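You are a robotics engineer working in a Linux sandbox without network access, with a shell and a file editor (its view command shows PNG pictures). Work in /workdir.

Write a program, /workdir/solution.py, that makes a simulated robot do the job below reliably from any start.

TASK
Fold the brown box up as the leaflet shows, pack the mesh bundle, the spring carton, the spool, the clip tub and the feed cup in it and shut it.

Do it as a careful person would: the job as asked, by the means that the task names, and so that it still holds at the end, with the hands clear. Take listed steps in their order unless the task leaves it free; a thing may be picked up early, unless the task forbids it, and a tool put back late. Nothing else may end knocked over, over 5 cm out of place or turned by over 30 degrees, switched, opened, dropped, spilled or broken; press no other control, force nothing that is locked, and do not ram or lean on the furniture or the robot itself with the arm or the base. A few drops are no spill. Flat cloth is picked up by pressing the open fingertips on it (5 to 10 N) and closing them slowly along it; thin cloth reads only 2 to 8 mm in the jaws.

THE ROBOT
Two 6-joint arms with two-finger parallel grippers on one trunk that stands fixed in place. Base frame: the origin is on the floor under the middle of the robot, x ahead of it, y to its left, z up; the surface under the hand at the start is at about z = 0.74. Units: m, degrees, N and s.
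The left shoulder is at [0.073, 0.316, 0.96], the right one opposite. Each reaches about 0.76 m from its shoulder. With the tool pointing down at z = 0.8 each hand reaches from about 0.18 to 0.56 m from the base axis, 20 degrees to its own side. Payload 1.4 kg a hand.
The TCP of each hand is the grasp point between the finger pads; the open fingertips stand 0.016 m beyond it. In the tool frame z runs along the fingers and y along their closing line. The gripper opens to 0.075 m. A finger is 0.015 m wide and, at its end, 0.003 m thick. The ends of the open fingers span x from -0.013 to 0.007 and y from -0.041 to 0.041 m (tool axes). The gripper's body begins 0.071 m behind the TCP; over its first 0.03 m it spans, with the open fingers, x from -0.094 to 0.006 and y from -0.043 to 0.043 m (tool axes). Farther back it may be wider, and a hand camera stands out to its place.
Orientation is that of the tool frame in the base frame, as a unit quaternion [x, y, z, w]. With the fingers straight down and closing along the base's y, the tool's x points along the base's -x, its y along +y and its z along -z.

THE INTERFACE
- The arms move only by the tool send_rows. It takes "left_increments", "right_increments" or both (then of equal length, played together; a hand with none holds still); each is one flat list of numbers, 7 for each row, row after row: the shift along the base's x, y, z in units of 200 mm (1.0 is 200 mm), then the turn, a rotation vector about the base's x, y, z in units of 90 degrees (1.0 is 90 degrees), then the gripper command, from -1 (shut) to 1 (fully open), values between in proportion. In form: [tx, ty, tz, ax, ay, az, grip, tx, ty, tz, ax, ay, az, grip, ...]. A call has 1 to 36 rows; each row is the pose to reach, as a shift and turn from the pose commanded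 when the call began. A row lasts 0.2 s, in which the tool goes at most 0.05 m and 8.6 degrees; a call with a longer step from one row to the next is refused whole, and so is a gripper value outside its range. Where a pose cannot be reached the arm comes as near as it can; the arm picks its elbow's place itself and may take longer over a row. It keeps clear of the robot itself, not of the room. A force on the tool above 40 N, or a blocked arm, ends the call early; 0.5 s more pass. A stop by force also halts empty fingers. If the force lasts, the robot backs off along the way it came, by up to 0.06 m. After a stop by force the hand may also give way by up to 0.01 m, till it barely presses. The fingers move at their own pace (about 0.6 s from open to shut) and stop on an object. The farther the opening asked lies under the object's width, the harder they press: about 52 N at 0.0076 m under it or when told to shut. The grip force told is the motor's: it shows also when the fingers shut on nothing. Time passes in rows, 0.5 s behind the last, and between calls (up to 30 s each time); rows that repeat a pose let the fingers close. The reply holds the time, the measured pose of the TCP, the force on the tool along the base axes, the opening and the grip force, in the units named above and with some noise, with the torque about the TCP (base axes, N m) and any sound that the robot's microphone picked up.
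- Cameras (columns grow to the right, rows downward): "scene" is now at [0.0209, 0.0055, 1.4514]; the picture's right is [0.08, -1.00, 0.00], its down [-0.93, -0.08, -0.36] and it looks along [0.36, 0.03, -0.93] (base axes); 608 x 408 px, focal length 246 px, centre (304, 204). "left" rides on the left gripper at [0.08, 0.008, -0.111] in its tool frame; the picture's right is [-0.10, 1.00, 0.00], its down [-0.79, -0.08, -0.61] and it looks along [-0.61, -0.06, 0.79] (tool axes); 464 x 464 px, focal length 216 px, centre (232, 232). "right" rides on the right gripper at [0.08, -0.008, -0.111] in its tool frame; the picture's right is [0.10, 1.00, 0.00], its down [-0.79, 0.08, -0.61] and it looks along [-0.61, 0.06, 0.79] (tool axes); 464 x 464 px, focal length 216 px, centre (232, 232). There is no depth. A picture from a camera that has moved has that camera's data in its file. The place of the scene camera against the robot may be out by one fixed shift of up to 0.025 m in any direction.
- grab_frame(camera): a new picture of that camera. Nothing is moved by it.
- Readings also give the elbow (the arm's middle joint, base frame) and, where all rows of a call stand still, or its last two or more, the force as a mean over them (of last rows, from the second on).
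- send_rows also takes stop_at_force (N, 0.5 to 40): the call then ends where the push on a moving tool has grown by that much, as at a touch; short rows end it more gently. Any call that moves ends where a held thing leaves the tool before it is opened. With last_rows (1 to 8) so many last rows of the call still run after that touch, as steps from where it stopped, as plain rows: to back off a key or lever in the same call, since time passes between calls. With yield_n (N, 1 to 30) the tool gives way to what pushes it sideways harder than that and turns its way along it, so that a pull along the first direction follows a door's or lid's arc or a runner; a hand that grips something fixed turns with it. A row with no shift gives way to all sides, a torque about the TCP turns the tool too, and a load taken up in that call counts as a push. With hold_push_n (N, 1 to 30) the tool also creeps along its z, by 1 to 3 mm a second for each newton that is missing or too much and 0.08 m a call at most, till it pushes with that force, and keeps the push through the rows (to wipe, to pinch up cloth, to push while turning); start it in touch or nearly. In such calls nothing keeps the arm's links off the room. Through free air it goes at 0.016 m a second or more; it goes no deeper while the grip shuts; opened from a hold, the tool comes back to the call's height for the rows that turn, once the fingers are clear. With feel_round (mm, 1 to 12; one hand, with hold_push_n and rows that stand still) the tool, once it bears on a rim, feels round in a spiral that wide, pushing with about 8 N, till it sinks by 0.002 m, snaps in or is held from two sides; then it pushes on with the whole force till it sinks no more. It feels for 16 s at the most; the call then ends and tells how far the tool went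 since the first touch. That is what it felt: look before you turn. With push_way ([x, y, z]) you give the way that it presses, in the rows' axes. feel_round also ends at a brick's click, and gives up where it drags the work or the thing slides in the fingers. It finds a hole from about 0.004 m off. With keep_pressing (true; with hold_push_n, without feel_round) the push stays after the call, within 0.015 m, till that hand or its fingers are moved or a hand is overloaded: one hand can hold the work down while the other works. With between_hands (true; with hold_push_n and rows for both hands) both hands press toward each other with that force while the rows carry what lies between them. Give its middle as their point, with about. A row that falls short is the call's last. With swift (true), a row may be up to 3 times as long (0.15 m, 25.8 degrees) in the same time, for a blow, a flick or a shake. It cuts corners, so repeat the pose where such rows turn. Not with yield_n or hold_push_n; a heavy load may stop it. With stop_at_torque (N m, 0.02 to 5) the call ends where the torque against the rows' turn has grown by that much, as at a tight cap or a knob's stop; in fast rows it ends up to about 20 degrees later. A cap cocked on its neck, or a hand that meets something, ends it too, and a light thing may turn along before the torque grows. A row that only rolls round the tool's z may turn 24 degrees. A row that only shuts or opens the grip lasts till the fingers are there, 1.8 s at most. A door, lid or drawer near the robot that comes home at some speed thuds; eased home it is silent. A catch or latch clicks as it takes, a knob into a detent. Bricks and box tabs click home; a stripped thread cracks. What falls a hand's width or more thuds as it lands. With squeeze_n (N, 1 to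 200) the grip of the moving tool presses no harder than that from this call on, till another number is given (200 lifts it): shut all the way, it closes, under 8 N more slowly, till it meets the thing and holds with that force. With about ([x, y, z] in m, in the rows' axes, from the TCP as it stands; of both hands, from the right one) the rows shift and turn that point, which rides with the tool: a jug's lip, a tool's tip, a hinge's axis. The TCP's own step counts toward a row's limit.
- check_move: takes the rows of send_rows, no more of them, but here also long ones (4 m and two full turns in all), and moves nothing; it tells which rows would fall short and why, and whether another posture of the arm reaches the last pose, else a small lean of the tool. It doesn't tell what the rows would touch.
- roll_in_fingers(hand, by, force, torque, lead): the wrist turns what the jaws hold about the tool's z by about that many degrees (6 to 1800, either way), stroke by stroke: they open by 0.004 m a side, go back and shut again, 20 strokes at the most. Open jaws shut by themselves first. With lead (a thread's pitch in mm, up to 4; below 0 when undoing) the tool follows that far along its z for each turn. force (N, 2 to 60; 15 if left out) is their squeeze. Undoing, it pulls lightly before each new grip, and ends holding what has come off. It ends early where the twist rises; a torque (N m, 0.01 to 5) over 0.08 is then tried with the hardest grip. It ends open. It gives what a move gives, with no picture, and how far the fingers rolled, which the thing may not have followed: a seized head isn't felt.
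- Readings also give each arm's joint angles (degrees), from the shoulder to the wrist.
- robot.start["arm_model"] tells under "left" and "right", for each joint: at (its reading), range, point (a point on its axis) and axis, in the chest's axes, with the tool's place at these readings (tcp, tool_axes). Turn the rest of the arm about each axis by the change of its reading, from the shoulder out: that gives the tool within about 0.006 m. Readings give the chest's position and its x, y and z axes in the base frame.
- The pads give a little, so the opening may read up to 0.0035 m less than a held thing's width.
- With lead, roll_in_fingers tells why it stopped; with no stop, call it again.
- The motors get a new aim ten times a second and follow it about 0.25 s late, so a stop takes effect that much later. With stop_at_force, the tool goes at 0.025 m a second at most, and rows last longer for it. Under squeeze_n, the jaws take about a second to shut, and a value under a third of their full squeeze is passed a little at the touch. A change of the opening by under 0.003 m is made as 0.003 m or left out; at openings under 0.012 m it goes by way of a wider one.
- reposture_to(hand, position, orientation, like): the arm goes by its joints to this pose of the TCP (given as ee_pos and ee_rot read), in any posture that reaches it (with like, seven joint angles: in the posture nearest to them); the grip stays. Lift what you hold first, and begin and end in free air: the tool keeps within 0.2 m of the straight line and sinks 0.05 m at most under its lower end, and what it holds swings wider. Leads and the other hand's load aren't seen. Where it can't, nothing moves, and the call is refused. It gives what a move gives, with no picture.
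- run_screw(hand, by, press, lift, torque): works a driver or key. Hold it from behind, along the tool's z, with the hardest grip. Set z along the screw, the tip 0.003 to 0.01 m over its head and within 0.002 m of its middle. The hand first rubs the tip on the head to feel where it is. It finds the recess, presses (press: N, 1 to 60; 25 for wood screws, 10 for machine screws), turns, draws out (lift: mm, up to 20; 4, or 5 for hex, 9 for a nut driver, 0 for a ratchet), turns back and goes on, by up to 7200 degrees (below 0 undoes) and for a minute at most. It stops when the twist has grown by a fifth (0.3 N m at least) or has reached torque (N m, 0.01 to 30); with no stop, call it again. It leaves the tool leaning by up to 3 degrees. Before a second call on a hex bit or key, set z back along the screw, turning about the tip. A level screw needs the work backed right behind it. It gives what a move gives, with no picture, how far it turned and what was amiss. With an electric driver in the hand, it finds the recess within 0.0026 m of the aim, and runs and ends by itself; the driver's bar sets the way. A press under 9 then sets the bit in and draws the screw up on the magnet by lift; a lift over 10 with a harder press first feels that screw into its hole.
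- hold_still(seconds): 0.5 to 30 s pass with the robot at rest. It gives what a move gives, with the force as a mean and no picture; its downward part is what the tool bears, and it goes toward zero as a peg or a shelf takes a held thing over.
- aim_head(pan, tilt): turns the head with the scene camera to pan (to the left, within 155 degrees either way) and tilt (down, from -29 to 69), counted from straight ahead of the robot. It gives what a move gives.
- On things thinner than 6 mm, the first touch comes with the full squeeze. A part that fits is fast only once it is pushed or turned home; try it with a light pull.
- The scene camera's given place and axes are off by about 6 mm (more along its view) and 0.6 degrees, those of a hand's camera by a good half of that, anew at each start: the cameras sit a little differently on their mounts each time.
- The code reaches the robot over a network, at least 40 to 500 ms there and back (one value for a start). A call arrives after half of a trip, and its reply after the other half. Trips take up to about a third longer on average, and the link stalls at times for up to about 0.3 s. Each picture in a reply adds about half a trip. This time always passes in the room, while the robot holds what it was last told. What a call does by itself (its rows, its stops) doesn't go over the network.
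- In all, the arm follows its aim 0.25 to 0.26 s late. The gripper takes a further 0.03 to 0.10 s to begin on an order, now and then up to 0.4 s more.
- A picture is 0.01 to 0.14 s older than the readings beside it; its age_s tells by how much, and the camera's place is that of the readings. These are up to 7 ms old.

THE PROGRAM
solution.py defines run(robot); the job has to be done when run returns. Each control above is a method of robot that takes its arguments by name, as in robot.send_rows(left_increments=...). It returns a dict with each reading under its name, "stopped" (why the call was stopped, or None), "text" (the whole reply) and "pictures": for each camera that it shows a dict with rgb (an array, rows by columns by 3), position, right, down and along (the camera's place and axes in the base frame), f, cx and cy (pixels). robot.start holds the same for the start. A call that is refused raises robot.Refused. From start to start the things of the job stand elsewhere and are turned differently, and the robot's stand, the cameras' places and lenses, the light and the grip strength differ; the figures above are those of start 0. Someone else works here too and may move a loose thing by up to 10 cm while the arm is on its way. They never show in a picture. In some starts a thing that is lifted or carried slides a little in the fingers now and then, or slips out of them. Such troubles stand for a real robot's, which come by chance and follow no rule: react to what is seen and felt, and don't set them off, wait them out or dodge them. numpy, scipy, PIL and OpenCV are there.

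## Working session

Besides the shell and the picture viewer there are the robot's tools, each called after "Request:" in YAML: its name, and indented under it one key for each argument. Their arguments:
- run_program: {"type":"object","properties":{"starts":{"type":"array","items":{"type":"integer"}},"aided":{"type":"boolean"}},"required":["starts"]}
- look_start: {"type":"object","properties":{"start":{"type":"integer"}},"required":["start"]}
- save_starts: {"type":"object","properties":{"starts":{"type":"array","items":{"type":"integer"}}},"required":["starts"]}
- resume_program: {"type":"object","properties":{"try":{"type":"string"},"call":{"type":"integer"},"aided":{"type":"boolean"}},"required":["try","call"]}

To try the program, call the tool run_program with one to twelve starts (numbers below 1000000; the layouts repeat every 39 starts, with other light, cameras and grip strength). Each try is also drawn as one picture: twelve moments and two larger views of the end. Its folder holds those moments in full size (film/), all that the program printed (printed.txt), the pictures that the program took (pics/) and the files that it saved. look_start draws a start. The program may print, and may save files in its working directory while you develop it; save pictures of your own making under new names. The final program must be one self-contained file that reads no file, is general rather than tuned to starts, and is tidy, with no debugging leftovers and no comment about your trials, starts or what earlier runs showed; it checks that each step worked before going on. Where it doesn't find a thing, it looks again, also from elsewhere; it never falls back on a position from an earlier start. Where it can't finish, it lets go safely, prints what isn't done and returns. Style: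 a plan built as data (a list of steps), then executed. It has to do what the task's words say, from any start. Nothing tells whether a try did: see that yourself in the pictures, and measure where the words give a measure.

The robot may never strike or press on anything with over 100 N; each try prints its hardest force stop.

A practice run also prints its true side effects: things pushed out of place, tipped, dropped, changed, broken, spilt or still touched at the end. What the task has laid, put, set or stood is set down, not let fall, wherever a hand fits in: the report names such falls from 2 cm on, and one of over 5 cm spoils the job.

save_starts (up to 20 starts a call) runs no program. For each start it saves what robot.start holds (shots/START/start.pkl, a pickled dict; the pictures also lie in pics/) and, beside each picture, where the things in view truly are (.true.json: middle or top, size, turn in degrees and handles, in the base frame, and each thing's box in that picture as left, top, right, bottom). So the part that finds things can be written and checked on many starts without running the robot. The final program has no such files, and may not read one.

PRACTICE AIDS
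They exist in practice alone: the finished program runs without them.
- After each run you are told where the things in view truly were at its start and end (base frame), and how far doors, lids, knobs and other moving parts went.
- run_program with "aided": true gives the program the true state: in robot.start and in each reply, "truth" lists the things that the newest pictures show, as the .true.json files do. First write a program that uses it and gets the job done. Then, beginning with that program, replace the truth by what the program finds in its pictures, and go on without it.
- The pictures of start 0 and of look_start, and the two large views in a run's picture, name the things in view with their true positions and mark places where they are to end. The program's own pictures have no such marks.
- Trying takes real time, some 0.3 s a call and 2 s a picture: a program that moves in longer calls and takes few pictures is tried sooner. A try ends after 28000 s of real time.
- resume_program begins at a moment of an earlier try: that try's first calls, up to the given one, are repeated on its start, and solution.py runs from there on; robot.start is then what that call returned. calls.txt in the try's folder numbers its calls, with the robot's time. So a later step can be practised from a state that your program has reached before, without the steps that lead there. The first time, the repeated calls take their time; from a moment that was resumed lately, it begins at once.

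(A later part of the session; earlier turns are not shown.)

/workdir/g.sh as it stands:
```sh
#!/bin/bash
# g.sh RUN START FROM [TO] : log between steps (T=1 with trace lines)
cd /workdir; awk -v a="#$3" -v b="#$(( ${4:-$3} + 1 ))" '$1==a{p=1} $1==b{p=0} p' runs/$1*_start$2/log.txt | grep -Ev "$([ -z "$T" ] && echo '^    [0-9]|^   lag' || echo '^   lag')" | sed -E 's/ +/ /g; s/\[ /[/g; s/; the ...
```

View /workdir/runs/135_start53/film.png

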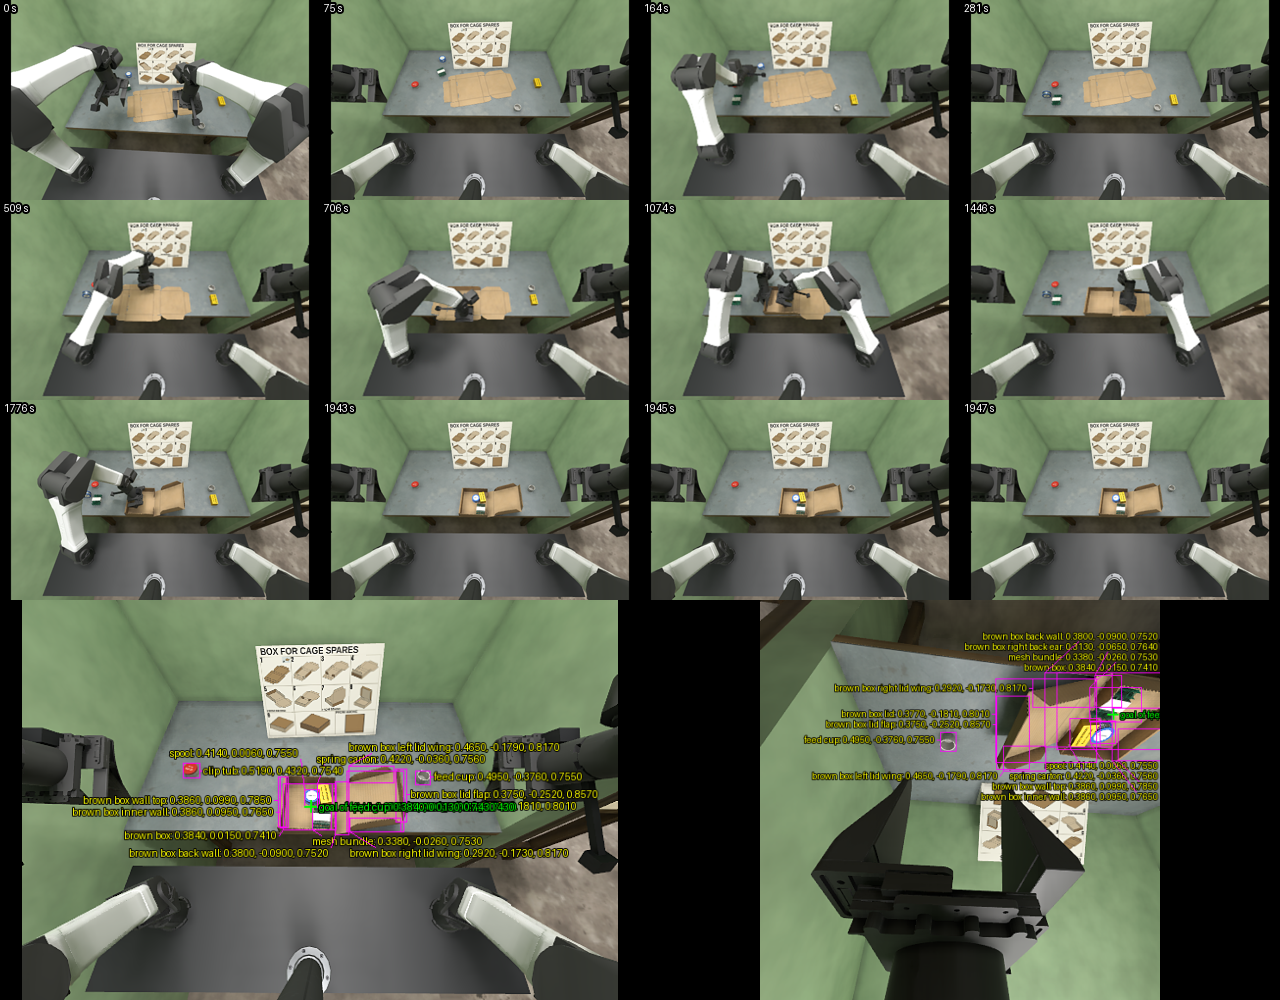

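```bash
cd /workdir; T=1 ./g.sh 135 53 6 6 | cut -c1-220 | head -80; cat src/35_handle.py
```

```text
#6 get the spool out of the way @67 t143
 68 r [339.2 325.8 316.1] [352.9 399.1 316.3] g 74.6 0 0 F [-1 -1 -1]
 69 l [-235.4 -186 31 ] [-270.3 -178.3 96.9] g 75.0 0 -62 F [5 0 3]
 70 l spool q1.25 [782 278] e[1 -6]
 71 l [-305.4 -170 41.6] g 0.0 37 -62 F [8 -2 2]
 72 l [-304.3 -169.9 37.6] g 0.0 37 -62 F [6 -1 2]
 73 l [-226.1 -185.5 20.5] g 0.0 36 -62 F [-5 1 2]
 74 l [-176.5 -197.9 69.9] g 0.0 37 -61 F [-4 1 -2]
 75 l [212 -356 316.4] g 0.0 37 0 F [-2 1 -2]
 76 s spool q1.22 [704 278] e[3 -6]
 77 l [-204.4 -189.2 91.9] [-152.9 -200.6 38.6] g 75.0 0 45 F [0 0 1]
 78 l spool q1.26 [703 283] e[2 -1]
 79 l [-227.4 -190.4 41.7] g 0.0 38 46 F [6 -1 2]
 80 l [-228.4 -190.1 38 ] g 0.0 38 45 F [5 -1 1]
 81 l [-133.8 -212.4 -0.4] g 0.0 38 41 F [-5 1 0]
 82 l [-98.6 -217.2 69.9] g 0.0 38 44 F [-3 1 -1]
 83 l [212.2 -355.8 316.5] g 0.0 37 0 F [-1 2 -3]
 84 s spool q0.50 [658 291] e[17 2] tilt 90
 85 l [142.3 -395 183.8] g 0.0 37 0 F [0 1 1]
 86 l spool q0.60 [661 281] e[20 -8] tilt 90
 87 l [213.8 -355 316.5] g 0.0 38 0 F [1 -1 -2]
 88 r [288.8 393 185.8] [303.1 466.2 185.8] g 74.6 0 0 F [-1 -1 1]
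 89 r spool q0.00 [-320 -774] e[-961 -1063] tilt 90
 90 r [339.9 324 315.9] [353.3 397.4 316 ] g 74.6 0 0 F [1 1 -3]
 91 l [-4.5 -364.8 184.9] g 0.0 38 0 F [5 0 0]
 92 l spool q0.68 [680 276] e[39 -13] tilt 90
 93 l [212 -354.7 315.6] g 0.0 37 0 F [-2 0 3]
 94 l [-133.7 -197.8 26.4] [-170.1 -199.2 92 ] g 75.0 0 -61 F [3 -2 3]
 95 l spool q0.77 [681 306] e[40 17] tilt 90
 96 l [-211.9 -216.8 40.7] g 0.0 37 -62 F [5 0 3]
 97 l [-119.7 -238.9 -0.8] g 0.0 37 -58 F [-4 1 -1]
 98 l [-81.3 -244.7 71.1] g 0.0 38 -61 F [0 0 -1]
 99 l [211.6 -355.3 315.4] g 0.0 37 0 F [-1 0 -1]
 100 s spool q0.45 [626 285] e[18 3] tilt 90
 101 l [143.1 -395 182.6] g 0.0 38 0 F [0 1 2]
 102 l spool q0.81 [653 278] e[45 -4] tilt 90
 103 l [212.3 -355.3 315.4] g 0.0 38 0 F [0 -2 -2]
 105 l [-158.3 -234.8 99.3] [-144.5 -161.1 99.5] g 75.0 0 0 F [4 -2 1]
 106 l spool q0.69 [627 279] e[19 -3] tilt 90
 107 l [-160.9 -287.6 151.7] [-147.4 -213.8 151.6] g 75.0 0 0 F [-1 0 -1]
 108 l spool q0.75 [644 274] e[36 -8] tilt 90
 109 l [-181 -227.5 13.5] [-167.1 -153.8 13.6] g 75.0 0 0 F [2 0 2]
 110 l [-180.5 -227.4 10.7] [-166.8 -153.7 10.9] g 75.0 0 0 F [0 -1 1]
 111 l [-178.2 -213.6 11 ] [-169.9 -168 11.2] g 46.4 14 0 F [3 0 0]
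 112 l [-38 -434.4 60.3] [-29.9 -388.7 61.1] g 46.4 15 -1 F [-2 0 -1]
 113 l [-38.7 -435.2 52 ] [-30.6 -389.5 52.6] g 46.4 14 -1 F [-1 1 1]
 114 l [-40.7 -434.8 53.7] [-32.4 -389.1 54.2] g 46.4 14 -1 F [2 1 -2]
 115 l [-44.8 -436.1 57.1] [-36.4 -390.5 57.3] g 46.4 15 0 F [0 0 -3]
 116 l [-48.4 -437.1 60.2] [-40 -391.4 60.2] g 46.4 15 0 F [-1 -1 -2]
 117 l [-45.9 -434.8 12 ] [-37.5 -389.2 12.3] g 46.4 14 0 F [1 0 5]
 118 l [-46.3 -434.3 12.4] [-37.8 -388.7 12.7] g 46.4 14 0 F [0 -1 0]
 119 l [-47.4 -440.6 12.3] [-36.6 -382.3 12.7] g 59.3 0 0 F [1 0 1]
 120 l [-49 -447.6 86 ] [-35.2 -373.9 86.8] g 75.0 0 -1 F [0 -1 -2]
 121 l spool q0.68 [488 462] e[51 -3] tilt 90


# ---------------------------------------------------------------- handling the things

SEEN = 0.66         # how well a thing must show to be believed
PAD = np.array([0, 0, 0.008])
VIEWS = [(0, 0, 0), (-0.05, 0.05, -0.02), (-0.05, -0.05, -0.02), (0, 0, 0)]      # shifts of the looking hand, against glare
BERTHS = {'mesh bundle': (-0.0385, -0.036), 'spring carton': (0.043, -0.036),       # from the middle of the box, base axes
          'spool': (0.0535, 0.036), 'clip tub': (-0.0035, 0.036), 'feed cup': (-0.057, 0.036)}


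def find_things(rig, names=THINGS):
    """Look for these things from the head, and with the hands for those that it does not show."""
    park(rig, *HANDS)
    views = [('scene', None)] + [(h, pose([x, SIDE[h] * y + rig.middle, 0.94], rot(Y, -15) @ DOWN))
                                 for y in (0.42, 0.22) for x in (0.3, 0.45) for h in HANDS]
    missing = set(names)
    for camera, T in views:
        if T is not None:
            rig.travel(camera, T, 0.2)
        shot = rig.look(camera)
        for name in sorted(missing):
            place, shows = find_thing(rig, shot, THINGS[name], np.array([0.45, rig.middle]), 0.6)
            if shows > SEEN:
                rig.places[name] = place
                missing.remove(name)
        if T is not None:
            park(rig, camera)
        if not missing:
            return
    raise Failed('not found: ' + ', '.join(sorted(missing)))


def survey(rig):
    park(rig, *HANDS)
    find_table(rig, rig.look('scene'))
    find_things(rig)


def floor_at(rig, place):
    return CARD if (abs(apply(inv(rig.box()), [*place[:2], TABLE])[:2]) < 0.085).all() else 0.0


def hand_at(place):
    return 'left' if place[1] > 0 else 'right'


def grasp_pose(rig, place, yaw, lean):
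    """The hand round a thing, with its camera toward this yaw, leaning to the camera's side."""
    R = axes(-Z, [*polar(yaw), 0]) @ rot(Y, -lean)
    return pose(np.r_[place[:2], TABLE + floor_at(rig, place) + 0.014 + 0.00006 * abs(lean)] - R @ PAD, R)


def finger_room(rig, thing, T, opening):
    """How far the open fingers stay from the other things."""
    fingers = apply(T, [(x, s * (opening / 2 + 0.004), 0) for x in (0.007, -0.008, -0.02) for s in (1, -1)])[:, :2]
    rims = [np.float32(THINGS[name].outline(place)[:, :2]) for name, place in rig.places.items() if name != thing.name]
    return min([0.02] + [-cv2.pointPolygonTest(rim, tuple(point), True) - 0.004 for rim in rims for point in fingers])


def best_grasp(rig, h, thing, place, leans=(0, 12, -12, 24, -24, 35, 44, 51), yaws=None):
    """The most upright grasp that leaves room: (ease, lean, yaw)."""
    if yaws is None:
        yaws = np.arange(0, 360, 15) if thing.round else np.degrees(place[2]) + np.array([0, 180])
    best = (-np.inf,)
    for lean in leans:
        for yaw in yaws:
            T = grasp_pose(rig, place, yaw, lean)
            path = [T, shifted(T, 0.06 * Z - 0.04 * T[:3, 2] * (lean > 30))]
            ease = min(10, rig.arm[h].room(path), 3 + 500 * rig.clearance(h, path),
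                       1 + 1000 * finger_room(rig, thing, T, thing.width + 0.02))
            best = max(best, (ease - 0.01 * abs(rig.arm[h].posture(T)[0][5]), lean, yaw))
        if best[0] > 2:
            break
    return best


def pick(rig, h, thing, height, leans):
    """Look at a thing from near and take it. Tells the lean of the grasp, and the hand's pose relative to the thing."""
    place, boxed = rig.places[thing.name], floor_at(rig, rig.places[thing.name]) > 0
    yaws = np.degrees(rig.state[BOX][2]) + np.array([0, 180]) if boxed and thing.round else None
    opening = min(0.075, thing.width + (0.012 if boxed else 0.026))
    for view in VIEWS:
        ease, lean, yaw = best_grasp(rig, h, thing, place, leans, yaws)
        if ease < -8:
            raise Failed('no way to take the ' + thing.name)
        T = grasp_pose(rig, place, yaw, lean)
        over = 0.065 * Z - 0.04 * T[:3, 2] * (lean > 30)
        aside = shifted(T, over + T[:3, :3] @ view)
        rig.travel(h, aside if rig.ease(h, [aside]) > 0 else shifted(T, over), height, 0.075)
        seen, shows = find_thing(rig, rig.look(h), thing, place, 0.13, floor_at(rig, place))
        if shows < SEEN:
            find_things(rig, [thing.name])
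            seen = rig.places[thing.name]
        turned = (seen[2] - place[2] + np.pi / 2) % np.pi - np.pi / 2
        near = shows >= SEEN and np.linalg.norm(seen[:2] - place[:2]) < 0.02 and abs(turned) < 0.3
        place = rig.places[thing.name] = seen
        if near:
            break
    else:
        raise Failed('the %s is not to be made out' % thing.name)
    yaw += np.degrees(turned)
    T = grasp_pose(rig, place, yaw, lean)
    rig.go(h, *[shifted(T, over)] * any(view), shifted(T, 0.04 * Z), T, grip=opening, step=0.012)
    rig.settle(h, 0.002)
    rig.go(h, T, grip=0.0, squeeze_n=thing.squeeze, rest=11)
    hold = inv(flat_pose([*place[:2], np.radians(yaw)])) @ shifted(rig.tool(h), -floor_at(rig, place) * Z)
    hold[1, 3] = 0
    if not holds(rig, h, thing):
        release(rig, h, 0.075)
        raise Failed('the %s is not in the fingers' % thing.name)
    return lean, hold


def holds(rig, h, thing):
    return -0.009 < rig.width(h) - thing.width < 0.006 and rig.reply[h + '_grasp_force'] > 3


def release(rig, h, opening):
    T = rig.goal[h]
    rig.go(h, T, grip=opening, rest=2, squeeze_n=200, loose=True)
    rig.go(h, shifted(T, 0.045 * Z), shifted(T, 0.075 * Z), grip=[opening, 0.075], step=0.012, loose=True)


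def carry(rig, h, thing, hold, place, height):
    rig.travel(h, shifted(flat_pose(place) @ hold, 0.06 * Z), height, step=0.03)
    if not holds(rig, h, thing):
        rig.go(h, rig.goal[h], grip=0.075, squeeze_n=200, loose=True)
        find_things(rig, [thing.name])
        raise Failed('the %s slipped out' % thing.name)


def set_down(rig, h, thing, hold, place):
    T = shifted(flat_pose(place) @ hold, floor_at(rig, place) * Z)
    rig.go(h, shifted(T, 0.048 * Z), step=0.012, loose=True)
    rig.settle(h, 0.0015)
    rig.go(h, shifted(T, 0.01 * Z), T, push=[np.zeros(3), -2 * Z], step=0.008, loose=True)
    rig.go(h, rig.tool(h), rest=0, loose=True)
    release(rig, h, thing.width + 0.009)
    seen, shows = find_thing(rig, rig.look(h), thing, place, 0.06, floor_at(rig, place))
    rig.places[thing.name] = seen
    if shows < SEEN:
        find_things(rig, [thing.name])


def in_the_way(rig, thing, place, margin=0.0):
    """Whether a thing would be in the way of the blank or the hands."""
    work, rim = work_place(rig), thing.outline(place)
    zones = [(p, 0.15, -0.19, 0.34) for p in way_to(rig, work)] + [(work, 0.17, -0.245, 0.44), (packing_place(rig), 0.17, -0.2, 0.29)]
    for zone, side, front, back in zones:
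        x, y, _ = apply(inv(flat_pose(zone)), rim).T
        if ((abs(x) < side + margin) & (y > front - margin) & (y < back + margin)).any():
            return True
    return False


def spare_spot(rig, h, thing, leans):
    """A free spot at the side, from which the thing can be taken with the hand upright."""
    points, _, bare = bare_table(rig, rig.look('scene'))
    free = cv2.distanceTransform((bare & (points[..., 0] > max(0.2, rig.edge))).astype('u1'), cv2.DIST_L2, 5) * 0.004
    spots = points[::3, ::3][(free[::3, ::3] > thing.radius + 0.008) & (SIDE[h] * points[::3, ::3, 1] > 0.25)][:, :2]
    for name, place in rig.places.items():
        if name != thing.name:
            spots = spots[np.linalg.norm(spots - place[:2], axis=1) > thing.radius + THINGS[name].radius + 0.015]
    for spot in sorted(spots, key=lambda spot: np.linalg.norm((spot - [0.42, 0.38 * SIDE[h] + 0.25 * rig.middle]) * [0.6, 1])):
        place = np.r_[spot, np.pi]
        if not in_the_way(rig, thing, place, 0.008) and all(best_grasp(rig, h, thing, place, [lean], [180])[0] > 4 for lean in leans):
            return place
    raise Failed('no spot for the ' + thing.name)


def is_ready(rig, name, leans):
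    thing, place = THINGS[name], rig.places[name]
    return (best_grasp(rig, hand_at(place), thing, place, leans)[0] > 1
            and (rig.angle('back wall') > 15 or not in_the_way(rig, thing, place)))


def rake(rig, h, thing):
    """Draw a thing that is too far off to be grasped nearer, with the fingertips on its top."""
    def way(lean, swing, side):
        top = np.r_[rig.places[thing.name][:2], TABLE + thing.height]
        out = unit((top - rig.arm[h].points[0]) * [1, 1, 0])
        across = rot(Z, swing) @ np.cross(Z, out)
        R = rot(across, -lean) @ axes(-Z, side * across)
        return [tool_at(top + shift, R) for shift in (0.04 * Z - 0.05 * out, 0.015 * Z, 0 * Z, -0.08 * out, 0.05 * Z - 0.13 * out)]
    best = max([(lean, swing, side) for lean in (45, 55, 62) for swing in (0, 15, -15, 30, -30) for side in (1, -1)],
               key=lambda choice: rig.ease(h, way(*choice)))
    rig.travel(h, way(*best)[0], 0.1, 0.075)
    seen, shows = find_thing(rig, rig.look(h), thing, rig.places[thing.name], 0.13)
    if shows > SEEN:
        rig.places[thing.name] = seen
    _, over, on, near, away = way(*best)
    rig.go(h, over, grip=0.0, step=0.012, rest=2)
    rig.settle(h, 0.002)
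    rig.go(h, on, on, near, push=[np.zeros(3), -5 * Z, -5 * Z], step=0.008, rest=2)
    rig.go(h, near, shifted(near, 0.015 * Z), away, step=0.012)
    find_things(rig, [thing.name])


def put_aside(rig, name, leans=(0,)):
    """Move a thing that is in the way, or awkward to take at these leans, to a spot at the side."""
    if is_ready(rig, name, leans):
        return
    thing, h = THINGS[name], hand_at(rig.places[name])
    park(rig, *HANDS)
    for _ in range(3):
        ease, lean, _ = best_grasp(rig, h, thing, rig.places[name])
        if ease > 0 or np.linalg.norm(rig.places[name][:2] - rig.arm[h].points[0][:2]) < 0.5:
            break
        rake(rig, h, thing)
    spot = spare_spot(rig, h, thing, {0, lean, *leans})
    _, hold = pick(rig, h, thing, headroom(rig), [lean])
    carry(rig, h, thing, hold, spot, headroom(rig))
    set_down(rig, h, thing, hold, spot)
    if not is_ready(rig, name, leans):
        raise Failed('the %s is still in the way' % name)


def berth(rig, name):
    """Where a thing goes in the box."""
    box = rig.box()
    way = np.sign(box[0, 0])
    return np.r_[apply(box, [way * BERTHS[name][0], way * BERTHS[name][1] + 0.0035, 0])[:2], rig.state[BOX][2] + np.pi * (way > 0)]


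def is_packed(rig, name):
    rim = apply(inv(rig.box()), THINGS[name].outline(rig.places[name]))
    miss = abs(rig.places[name] - berth(rig, name))
    return abs(rim[:, 0]).max() < 0.0835 and -0.072 < rim[:, 1].min() and rim[:, 1].max() < 0.08 and miss[0] < 0.006 and miss[1] < 0.01


def pack(rig, name):
    def ease(lean):
        T = grasp_pose(rig, berth(rig, name), 180, lean)
        return min(12, rig.arm[h].room([T, shifted(T, 0.08 * Z)])) - 0.01 * lean
    thing, h = THINGS[name], 'right' if name in ('spring carton', 'feed cup') else 'left'
    park(rig, OTHER[h])
    height = headroom(rig) + 0.01 if h == hand_for(rig, 1) else 0.09
    lean = max((0, 10, 20), key=ease)
    if not floor_at(rig, rig.places[name]):
        put_aside(rig, name, [lean])
    _, hold = pick(rig, h, thing, height, [lean])
    carry(rig, h, thing, hold, berth(rig, name), height)
    observe(rig, h)
    set_down(rig, h, thing, hold, berth(rig, name))
    if not is_packed(rig, name):
        raise Failed('the %s is not in its place' % name)
```

```bash
cd /workdir; cat src/25_things.py; cat src/70_plan.py
```

```text
# ---------------------------------------------------------------- seeing the things and the table

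class Thing:
    """One of the things to pack. Sizes in millimetres; tint tells its colour from (red, green, blue),
    that colour reaches so deep down from its top, and label is the share of its top that is white."""

    def __init__(self, name, size, squeeze, tint=None, deep=0, label=None):
        self.name, self.squeeze, self.tint, self.deep, self.label = name, squeeze, tint, deep * MM, label
        self.length, self.width, self.height = np.multiply(size, MM)
        self.round = self.length == self.width
        self.radius = self.length / 2 if self.round else np.hypot(self.length, self.width) / 2

    def outline(self, place, share=1):
        """Its rim on the table when it stands at (x, y, yaw)."""
        rim = polar(np.arange(0, 360, 15)).T if self.round else np.array([(1, 1), (-1, 1), (-1, -1), (1, -1)])
        return apply(flat_pose(place), np.c_[rim * [self.length / 2, self.width / 2] * share, np.zeros(len(rim))])


THINGS = {thing.name: thing for thing in (
    Thing('mesh bundle', (79, 54, 21), 14, lambda r, g, b: (r < 0.84 * g) & (b < 0.96 * g) & (b > r) & (g < 0.85), 14, (0.28, 1)),
    Thing('spring carton', (70, 36, 26), 14,
          lambda r, g, b: (b < np.where(g > 1.15, 0.68, 0.45) * g) & (r > g) & (r - g < 0.7 * (g - b)), 26),
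    Thing('spool', (50, 50, 24), 16, lambda r, g, b: (r < 0.78 * b) & (g < 0.88 * b), 24, 0.72),
    Thing('clip tub', (49, 49, 29), 14, lambda r, g, b: g < 0.46 * r, 6),
    Thing('feed cup', (42, 42, 30), 12))}


def pattern(points, margin):
    """A template in cells of a millimetre: the shape round these points, less a margin outside it."""
    inside = np.zeros((131, 131), 'u1')
    cv2.fillConvexPoly(inside, cv2.convexHull(np.round((points[:, 1::-1] / MM + 65) * 16).astype('i4')), 1, shift=4)
    signed = 2.0 * inside - cv2.dilate(inside, np.ones((2 * margin + 1,) * 2))
    return cv2.GaussianBlur(signed.astype('f4'), (0, 0), 2) / float(inside.sum())


def find_rim(thing, colour, cell):
    """How well a thin pale ring of the thing's size shows round each cell."""
    blue = cv2.GaussianBlur(np.log(np.nan_to_num(colour[..., 2], nan=1)), (0, 0), 0.0012 / cell)
    pale = (abs(warmth_of(colour)) < 0.17) & (colour[..., 2] > 0.7)

    def at(image, radius, way):
        return np.roll(image, -np.round(radius * way / cell).astype(int), (0, 1))
    radius = thing.radius - 0.0015
    return np.mean([np.clip(at(blue, radius, way) - np.maximum(at(blue, radius - 0.006, way), at(blue, radius + 0.006, way)), -0.05, 0.15)
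                    * at(pale, radius, way) for way in polar(np.arange(0, 360, 15)).T], 0) / 0.053


def find_thing(rig, shot, thing, centre, reach, floor=0.0):
    """Where (x, y, yaw) a thing stands within reach of a point, and how well it shows there (about 1 when plainly)."""
    camera, cell = rig.camera(shot), 0.002 if reach > 0.15 else 0.001
    points, colour = shot.plan_view(camera, centre, reach + 0.07, cell, floor + thing.height)
    allowed = (abs(points[..., :2] - centre[:2]).max(-1) <= reach) & (points[..., 0] > rig.edge)
    if thing.tint is None:
        score = cv2.GaussianBlur(find_rim(thing, colour, cell), (0, 0), 1) * allowed
        return np.r_[points.reshape(-1, 3)[score.argmax(), :2], 0], score.max()
    tinted = thing.tint(*np.moveaxis(colour, -1, 0)).astype('f4')
    near = points.reshape(-1, 3)[(cv2.blur(tinted, (round(thing.length / cell),) * 2) * allowed).argmax()]
    if reach > 0.15:
        return find_thing(rig, shot, thing, near, 0.03, floor)
    tinted = cv2.morphologyEx(tinted, cv2.MORPH_CLOSE, np.ones((11, 11)))
    pale = np.nan_to_num(colour.min(2), nan=0.5)
    white = np.clip((pale / cv2.blur(pale, (61, 61)) - 1.1) / 0.3, 0, 1)
    row, column = np.round((near - points[0, 0])[:2] / cell).astype(int)
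    part, best = (slice(max(0, row - 85), row + 86), slice(max(0, column - 85), column + 86)), (0, np.r_[near[:2], 0])
    for yaw in np.radians([0] if thing.round else np.arange(0, 180, 3)):
        top = thing.outline([*near[:2], yaw]) + (floor + thing.height) * Z
        foot = top + (camera[:3, 3] - top + thing.deep * Z) * thing.deep / (camera[2, 3] - top[0, 2] + thing.deep)
        score = cv2.matchTemplate(tinted[part], pattern(np.vstack([top, foot]) - near, 12), cv2.TM_CCORR)
        if thing.label:
            label = cv2.matchTemplate(white[part], pattern(thing.outline([0, 0, yaw], thing.label), 5), cv2.TM_CCORR)
            score = np.clip(score, 0, 0.3) * (1 + 2 * label) + 0.2 * score
        if score.max() > best[0]:
            best = score.max(), np.r_[points[part][65:, 65:][np.unravel_index(score.argmax(), score.shape)][:2], yaw]
    return best[1], best[0] / 0.7


def bare_table(rig, shot):
    """A plan view of the table: its points, their colours, and which of them show the bare top."""
    points, colour = shot.plan_view(rig.camera(shot), (0.45, 0), 0.78, 0.004)
    return points, colour, (np.ptp(colour, axis=2) < 0.13 * colour.mean(2)) & (abs(colour.mean(2) - 1) < 0.38)


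def find_table(rig, shot):
    """Find the table's ends, its front edge and the foot of the leaflet."""
    points, colour, bare = bare_table(rig, shot)
    x, y = points[:, 0, 0], points[0, :, 1]
    green = np.clip((colour[..., 1] / colour[..., ::2].max(2) - 1.08) / 0.03, -1, 1)
    green = np.nan_to_num(green * (colour.mean(2) > 0.3) * ~shot.hides(rig.camera(shot), points))[(x > 0.33) & (x < 0.74)].mean(0)
    rise, cells = np.convolve(green, np.r_[np.ones(8), -np.ones(8)], 'same'), round(2 * HALF_TABLE / (y[1] - y[0]))
    rig.middle = y[np.argmax(rise[cells:] - rise[:-cells])] + HALF_TABLE
    top = (bare | (warmth_of(colour) > 0.13) & (colour.mean(2) > 0.9))[:, abs(y - rig.middle) < 0.45].mean(1)
    rig.edge = x[np.argmax((np.convolve(top > 0.6 * top.max(), np.ones(10))[9:] == 10) & (x > 0.2))]
    white = (colour.min(2) > 1.3) & ~shot.hides(rig.camera(shot), points) & (x > rig.edge + 0.24)[:, None] & (abs(y) < 0.48)
    white = cv2.morphologyEx(white.astype('u1'), cv2.MORPH_OPEN, np.ones((1, 12)))
    first = np.argmax(white.sum(1) > 35)
    if not first:
        raise Failed('the leaflet is not in view')
    low = white[max(0, first - 12):first + 14]
    across, foot = y[low.any(0)], x[max(0, first - 12) + low.argmax(0)][low.any(0)]
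    line = cv2.fitLine(np.float32([across, foot]).T, cv2.DIST_L1, 0, 1e-4, 1e-4).ravel()
    skew, across = line[1] / line[0], across[abs(foot - line[3] - (across - line[2]) * line[1] / line[0]) < 0.01]
    rig.leaflet = np.array([line[3] - skew * line[2] - 0.005, skew, min(across[0], across[-1] - 0.42), max(across[-1], across[0] + 0.42)])


# ---------------------------------------------------------------- the plan

PLAN = [
    ('find the blank', find_blank),
    *[('calibrate the %s hand' % h, calibrate, h) for h in HANDS],
    ('survey the table', survey),
    *[('get the %s out of the way' % name, put_aside, name) for name in THINGS],
    ('square the blank', slide_box, work_place),
    ('start the inner wall\'s crease', break_inner_crease),
    *[('fold the %s up' % name, fold_panel, name, 83, 153) for name in ('far side', 'near side')],
    ('square the blank', slide_box, work_place),
    ('turn the front ears in', fold_ears, 'front', 77, 160, 0.008),
    ('crease the inner wall', crease_inner_wall),
    *[('straighten the %s' % name, straighten_side, name) for name in ('far side', 'near side')],
    ('raise the front wall', raise_front),
    ('roll the inner wall over and lock its tabs', lock_front),
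    ('square the box', slide_box, work_place),
    ('turn the back ears in', fold_ears, 'back', 85, 165, 0.026),
    *[('fold the %s' % name, fold_panel, name, 86, 165) for name in ('far lid wing', 'near lid wing')],
    ('fold the lid flap', fold_panel, 'lid flap', 60, 128),
    ('raise the back wall', raise_back),
    ('bring the box between the hands', slide_box, packing_place),
    *[('pack the %s' % name, pack, name) for name in BERTHS],
    ('shut the lid', shut_lid)]
TRIES = 6


def let_go(rig):
    """Free both hands from whatever they touch and take them out of the way."""
    for h in sorted(HANDS, key=lambda h: rig.push[h].any()) * 2:
        with contextlib.suppress(Failed, rig.robot.Refused):
            if rig.goal[h][2, 3] < TABLE + 0.09:
                opening = min(0.075, rig.width(h) + 0.03) if rig.width(h) > 0.0015 or not rig.push[h].any() else 0.0
                rig.go(h, rig.goal[h], grip=opening, push=rig.push[h], squeeze_n=200, rest=3, loose=True)
                rig.go(h, rig.goal[h], shifted(rig.goal[h], 0.06 * Z), step=0.012, loose=True)
            park(rig, h)


def execute(rig, plan):
    for k, (text, action, *arguments) in enumerate(plan):
        for attempt in range(TRIES):
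            try:
                if attempt:
                    let_go(rig)
                    if rig.places:
                        observe(rig, 'scene', *LID_LOOSE * ('lid' in rig.worked))
                action(rig, *arguments)
                break
            except (Failed, rig.robot.Refused) as trouble:
                print('%s: %s' % (text, trouble))
        else:
            let_go(rig)
            print('Not done: ' + '; '.join(step[0] for step in plan[k:]))
            return


def run(robot):
    execute(Rig(robot), PLAN)
```

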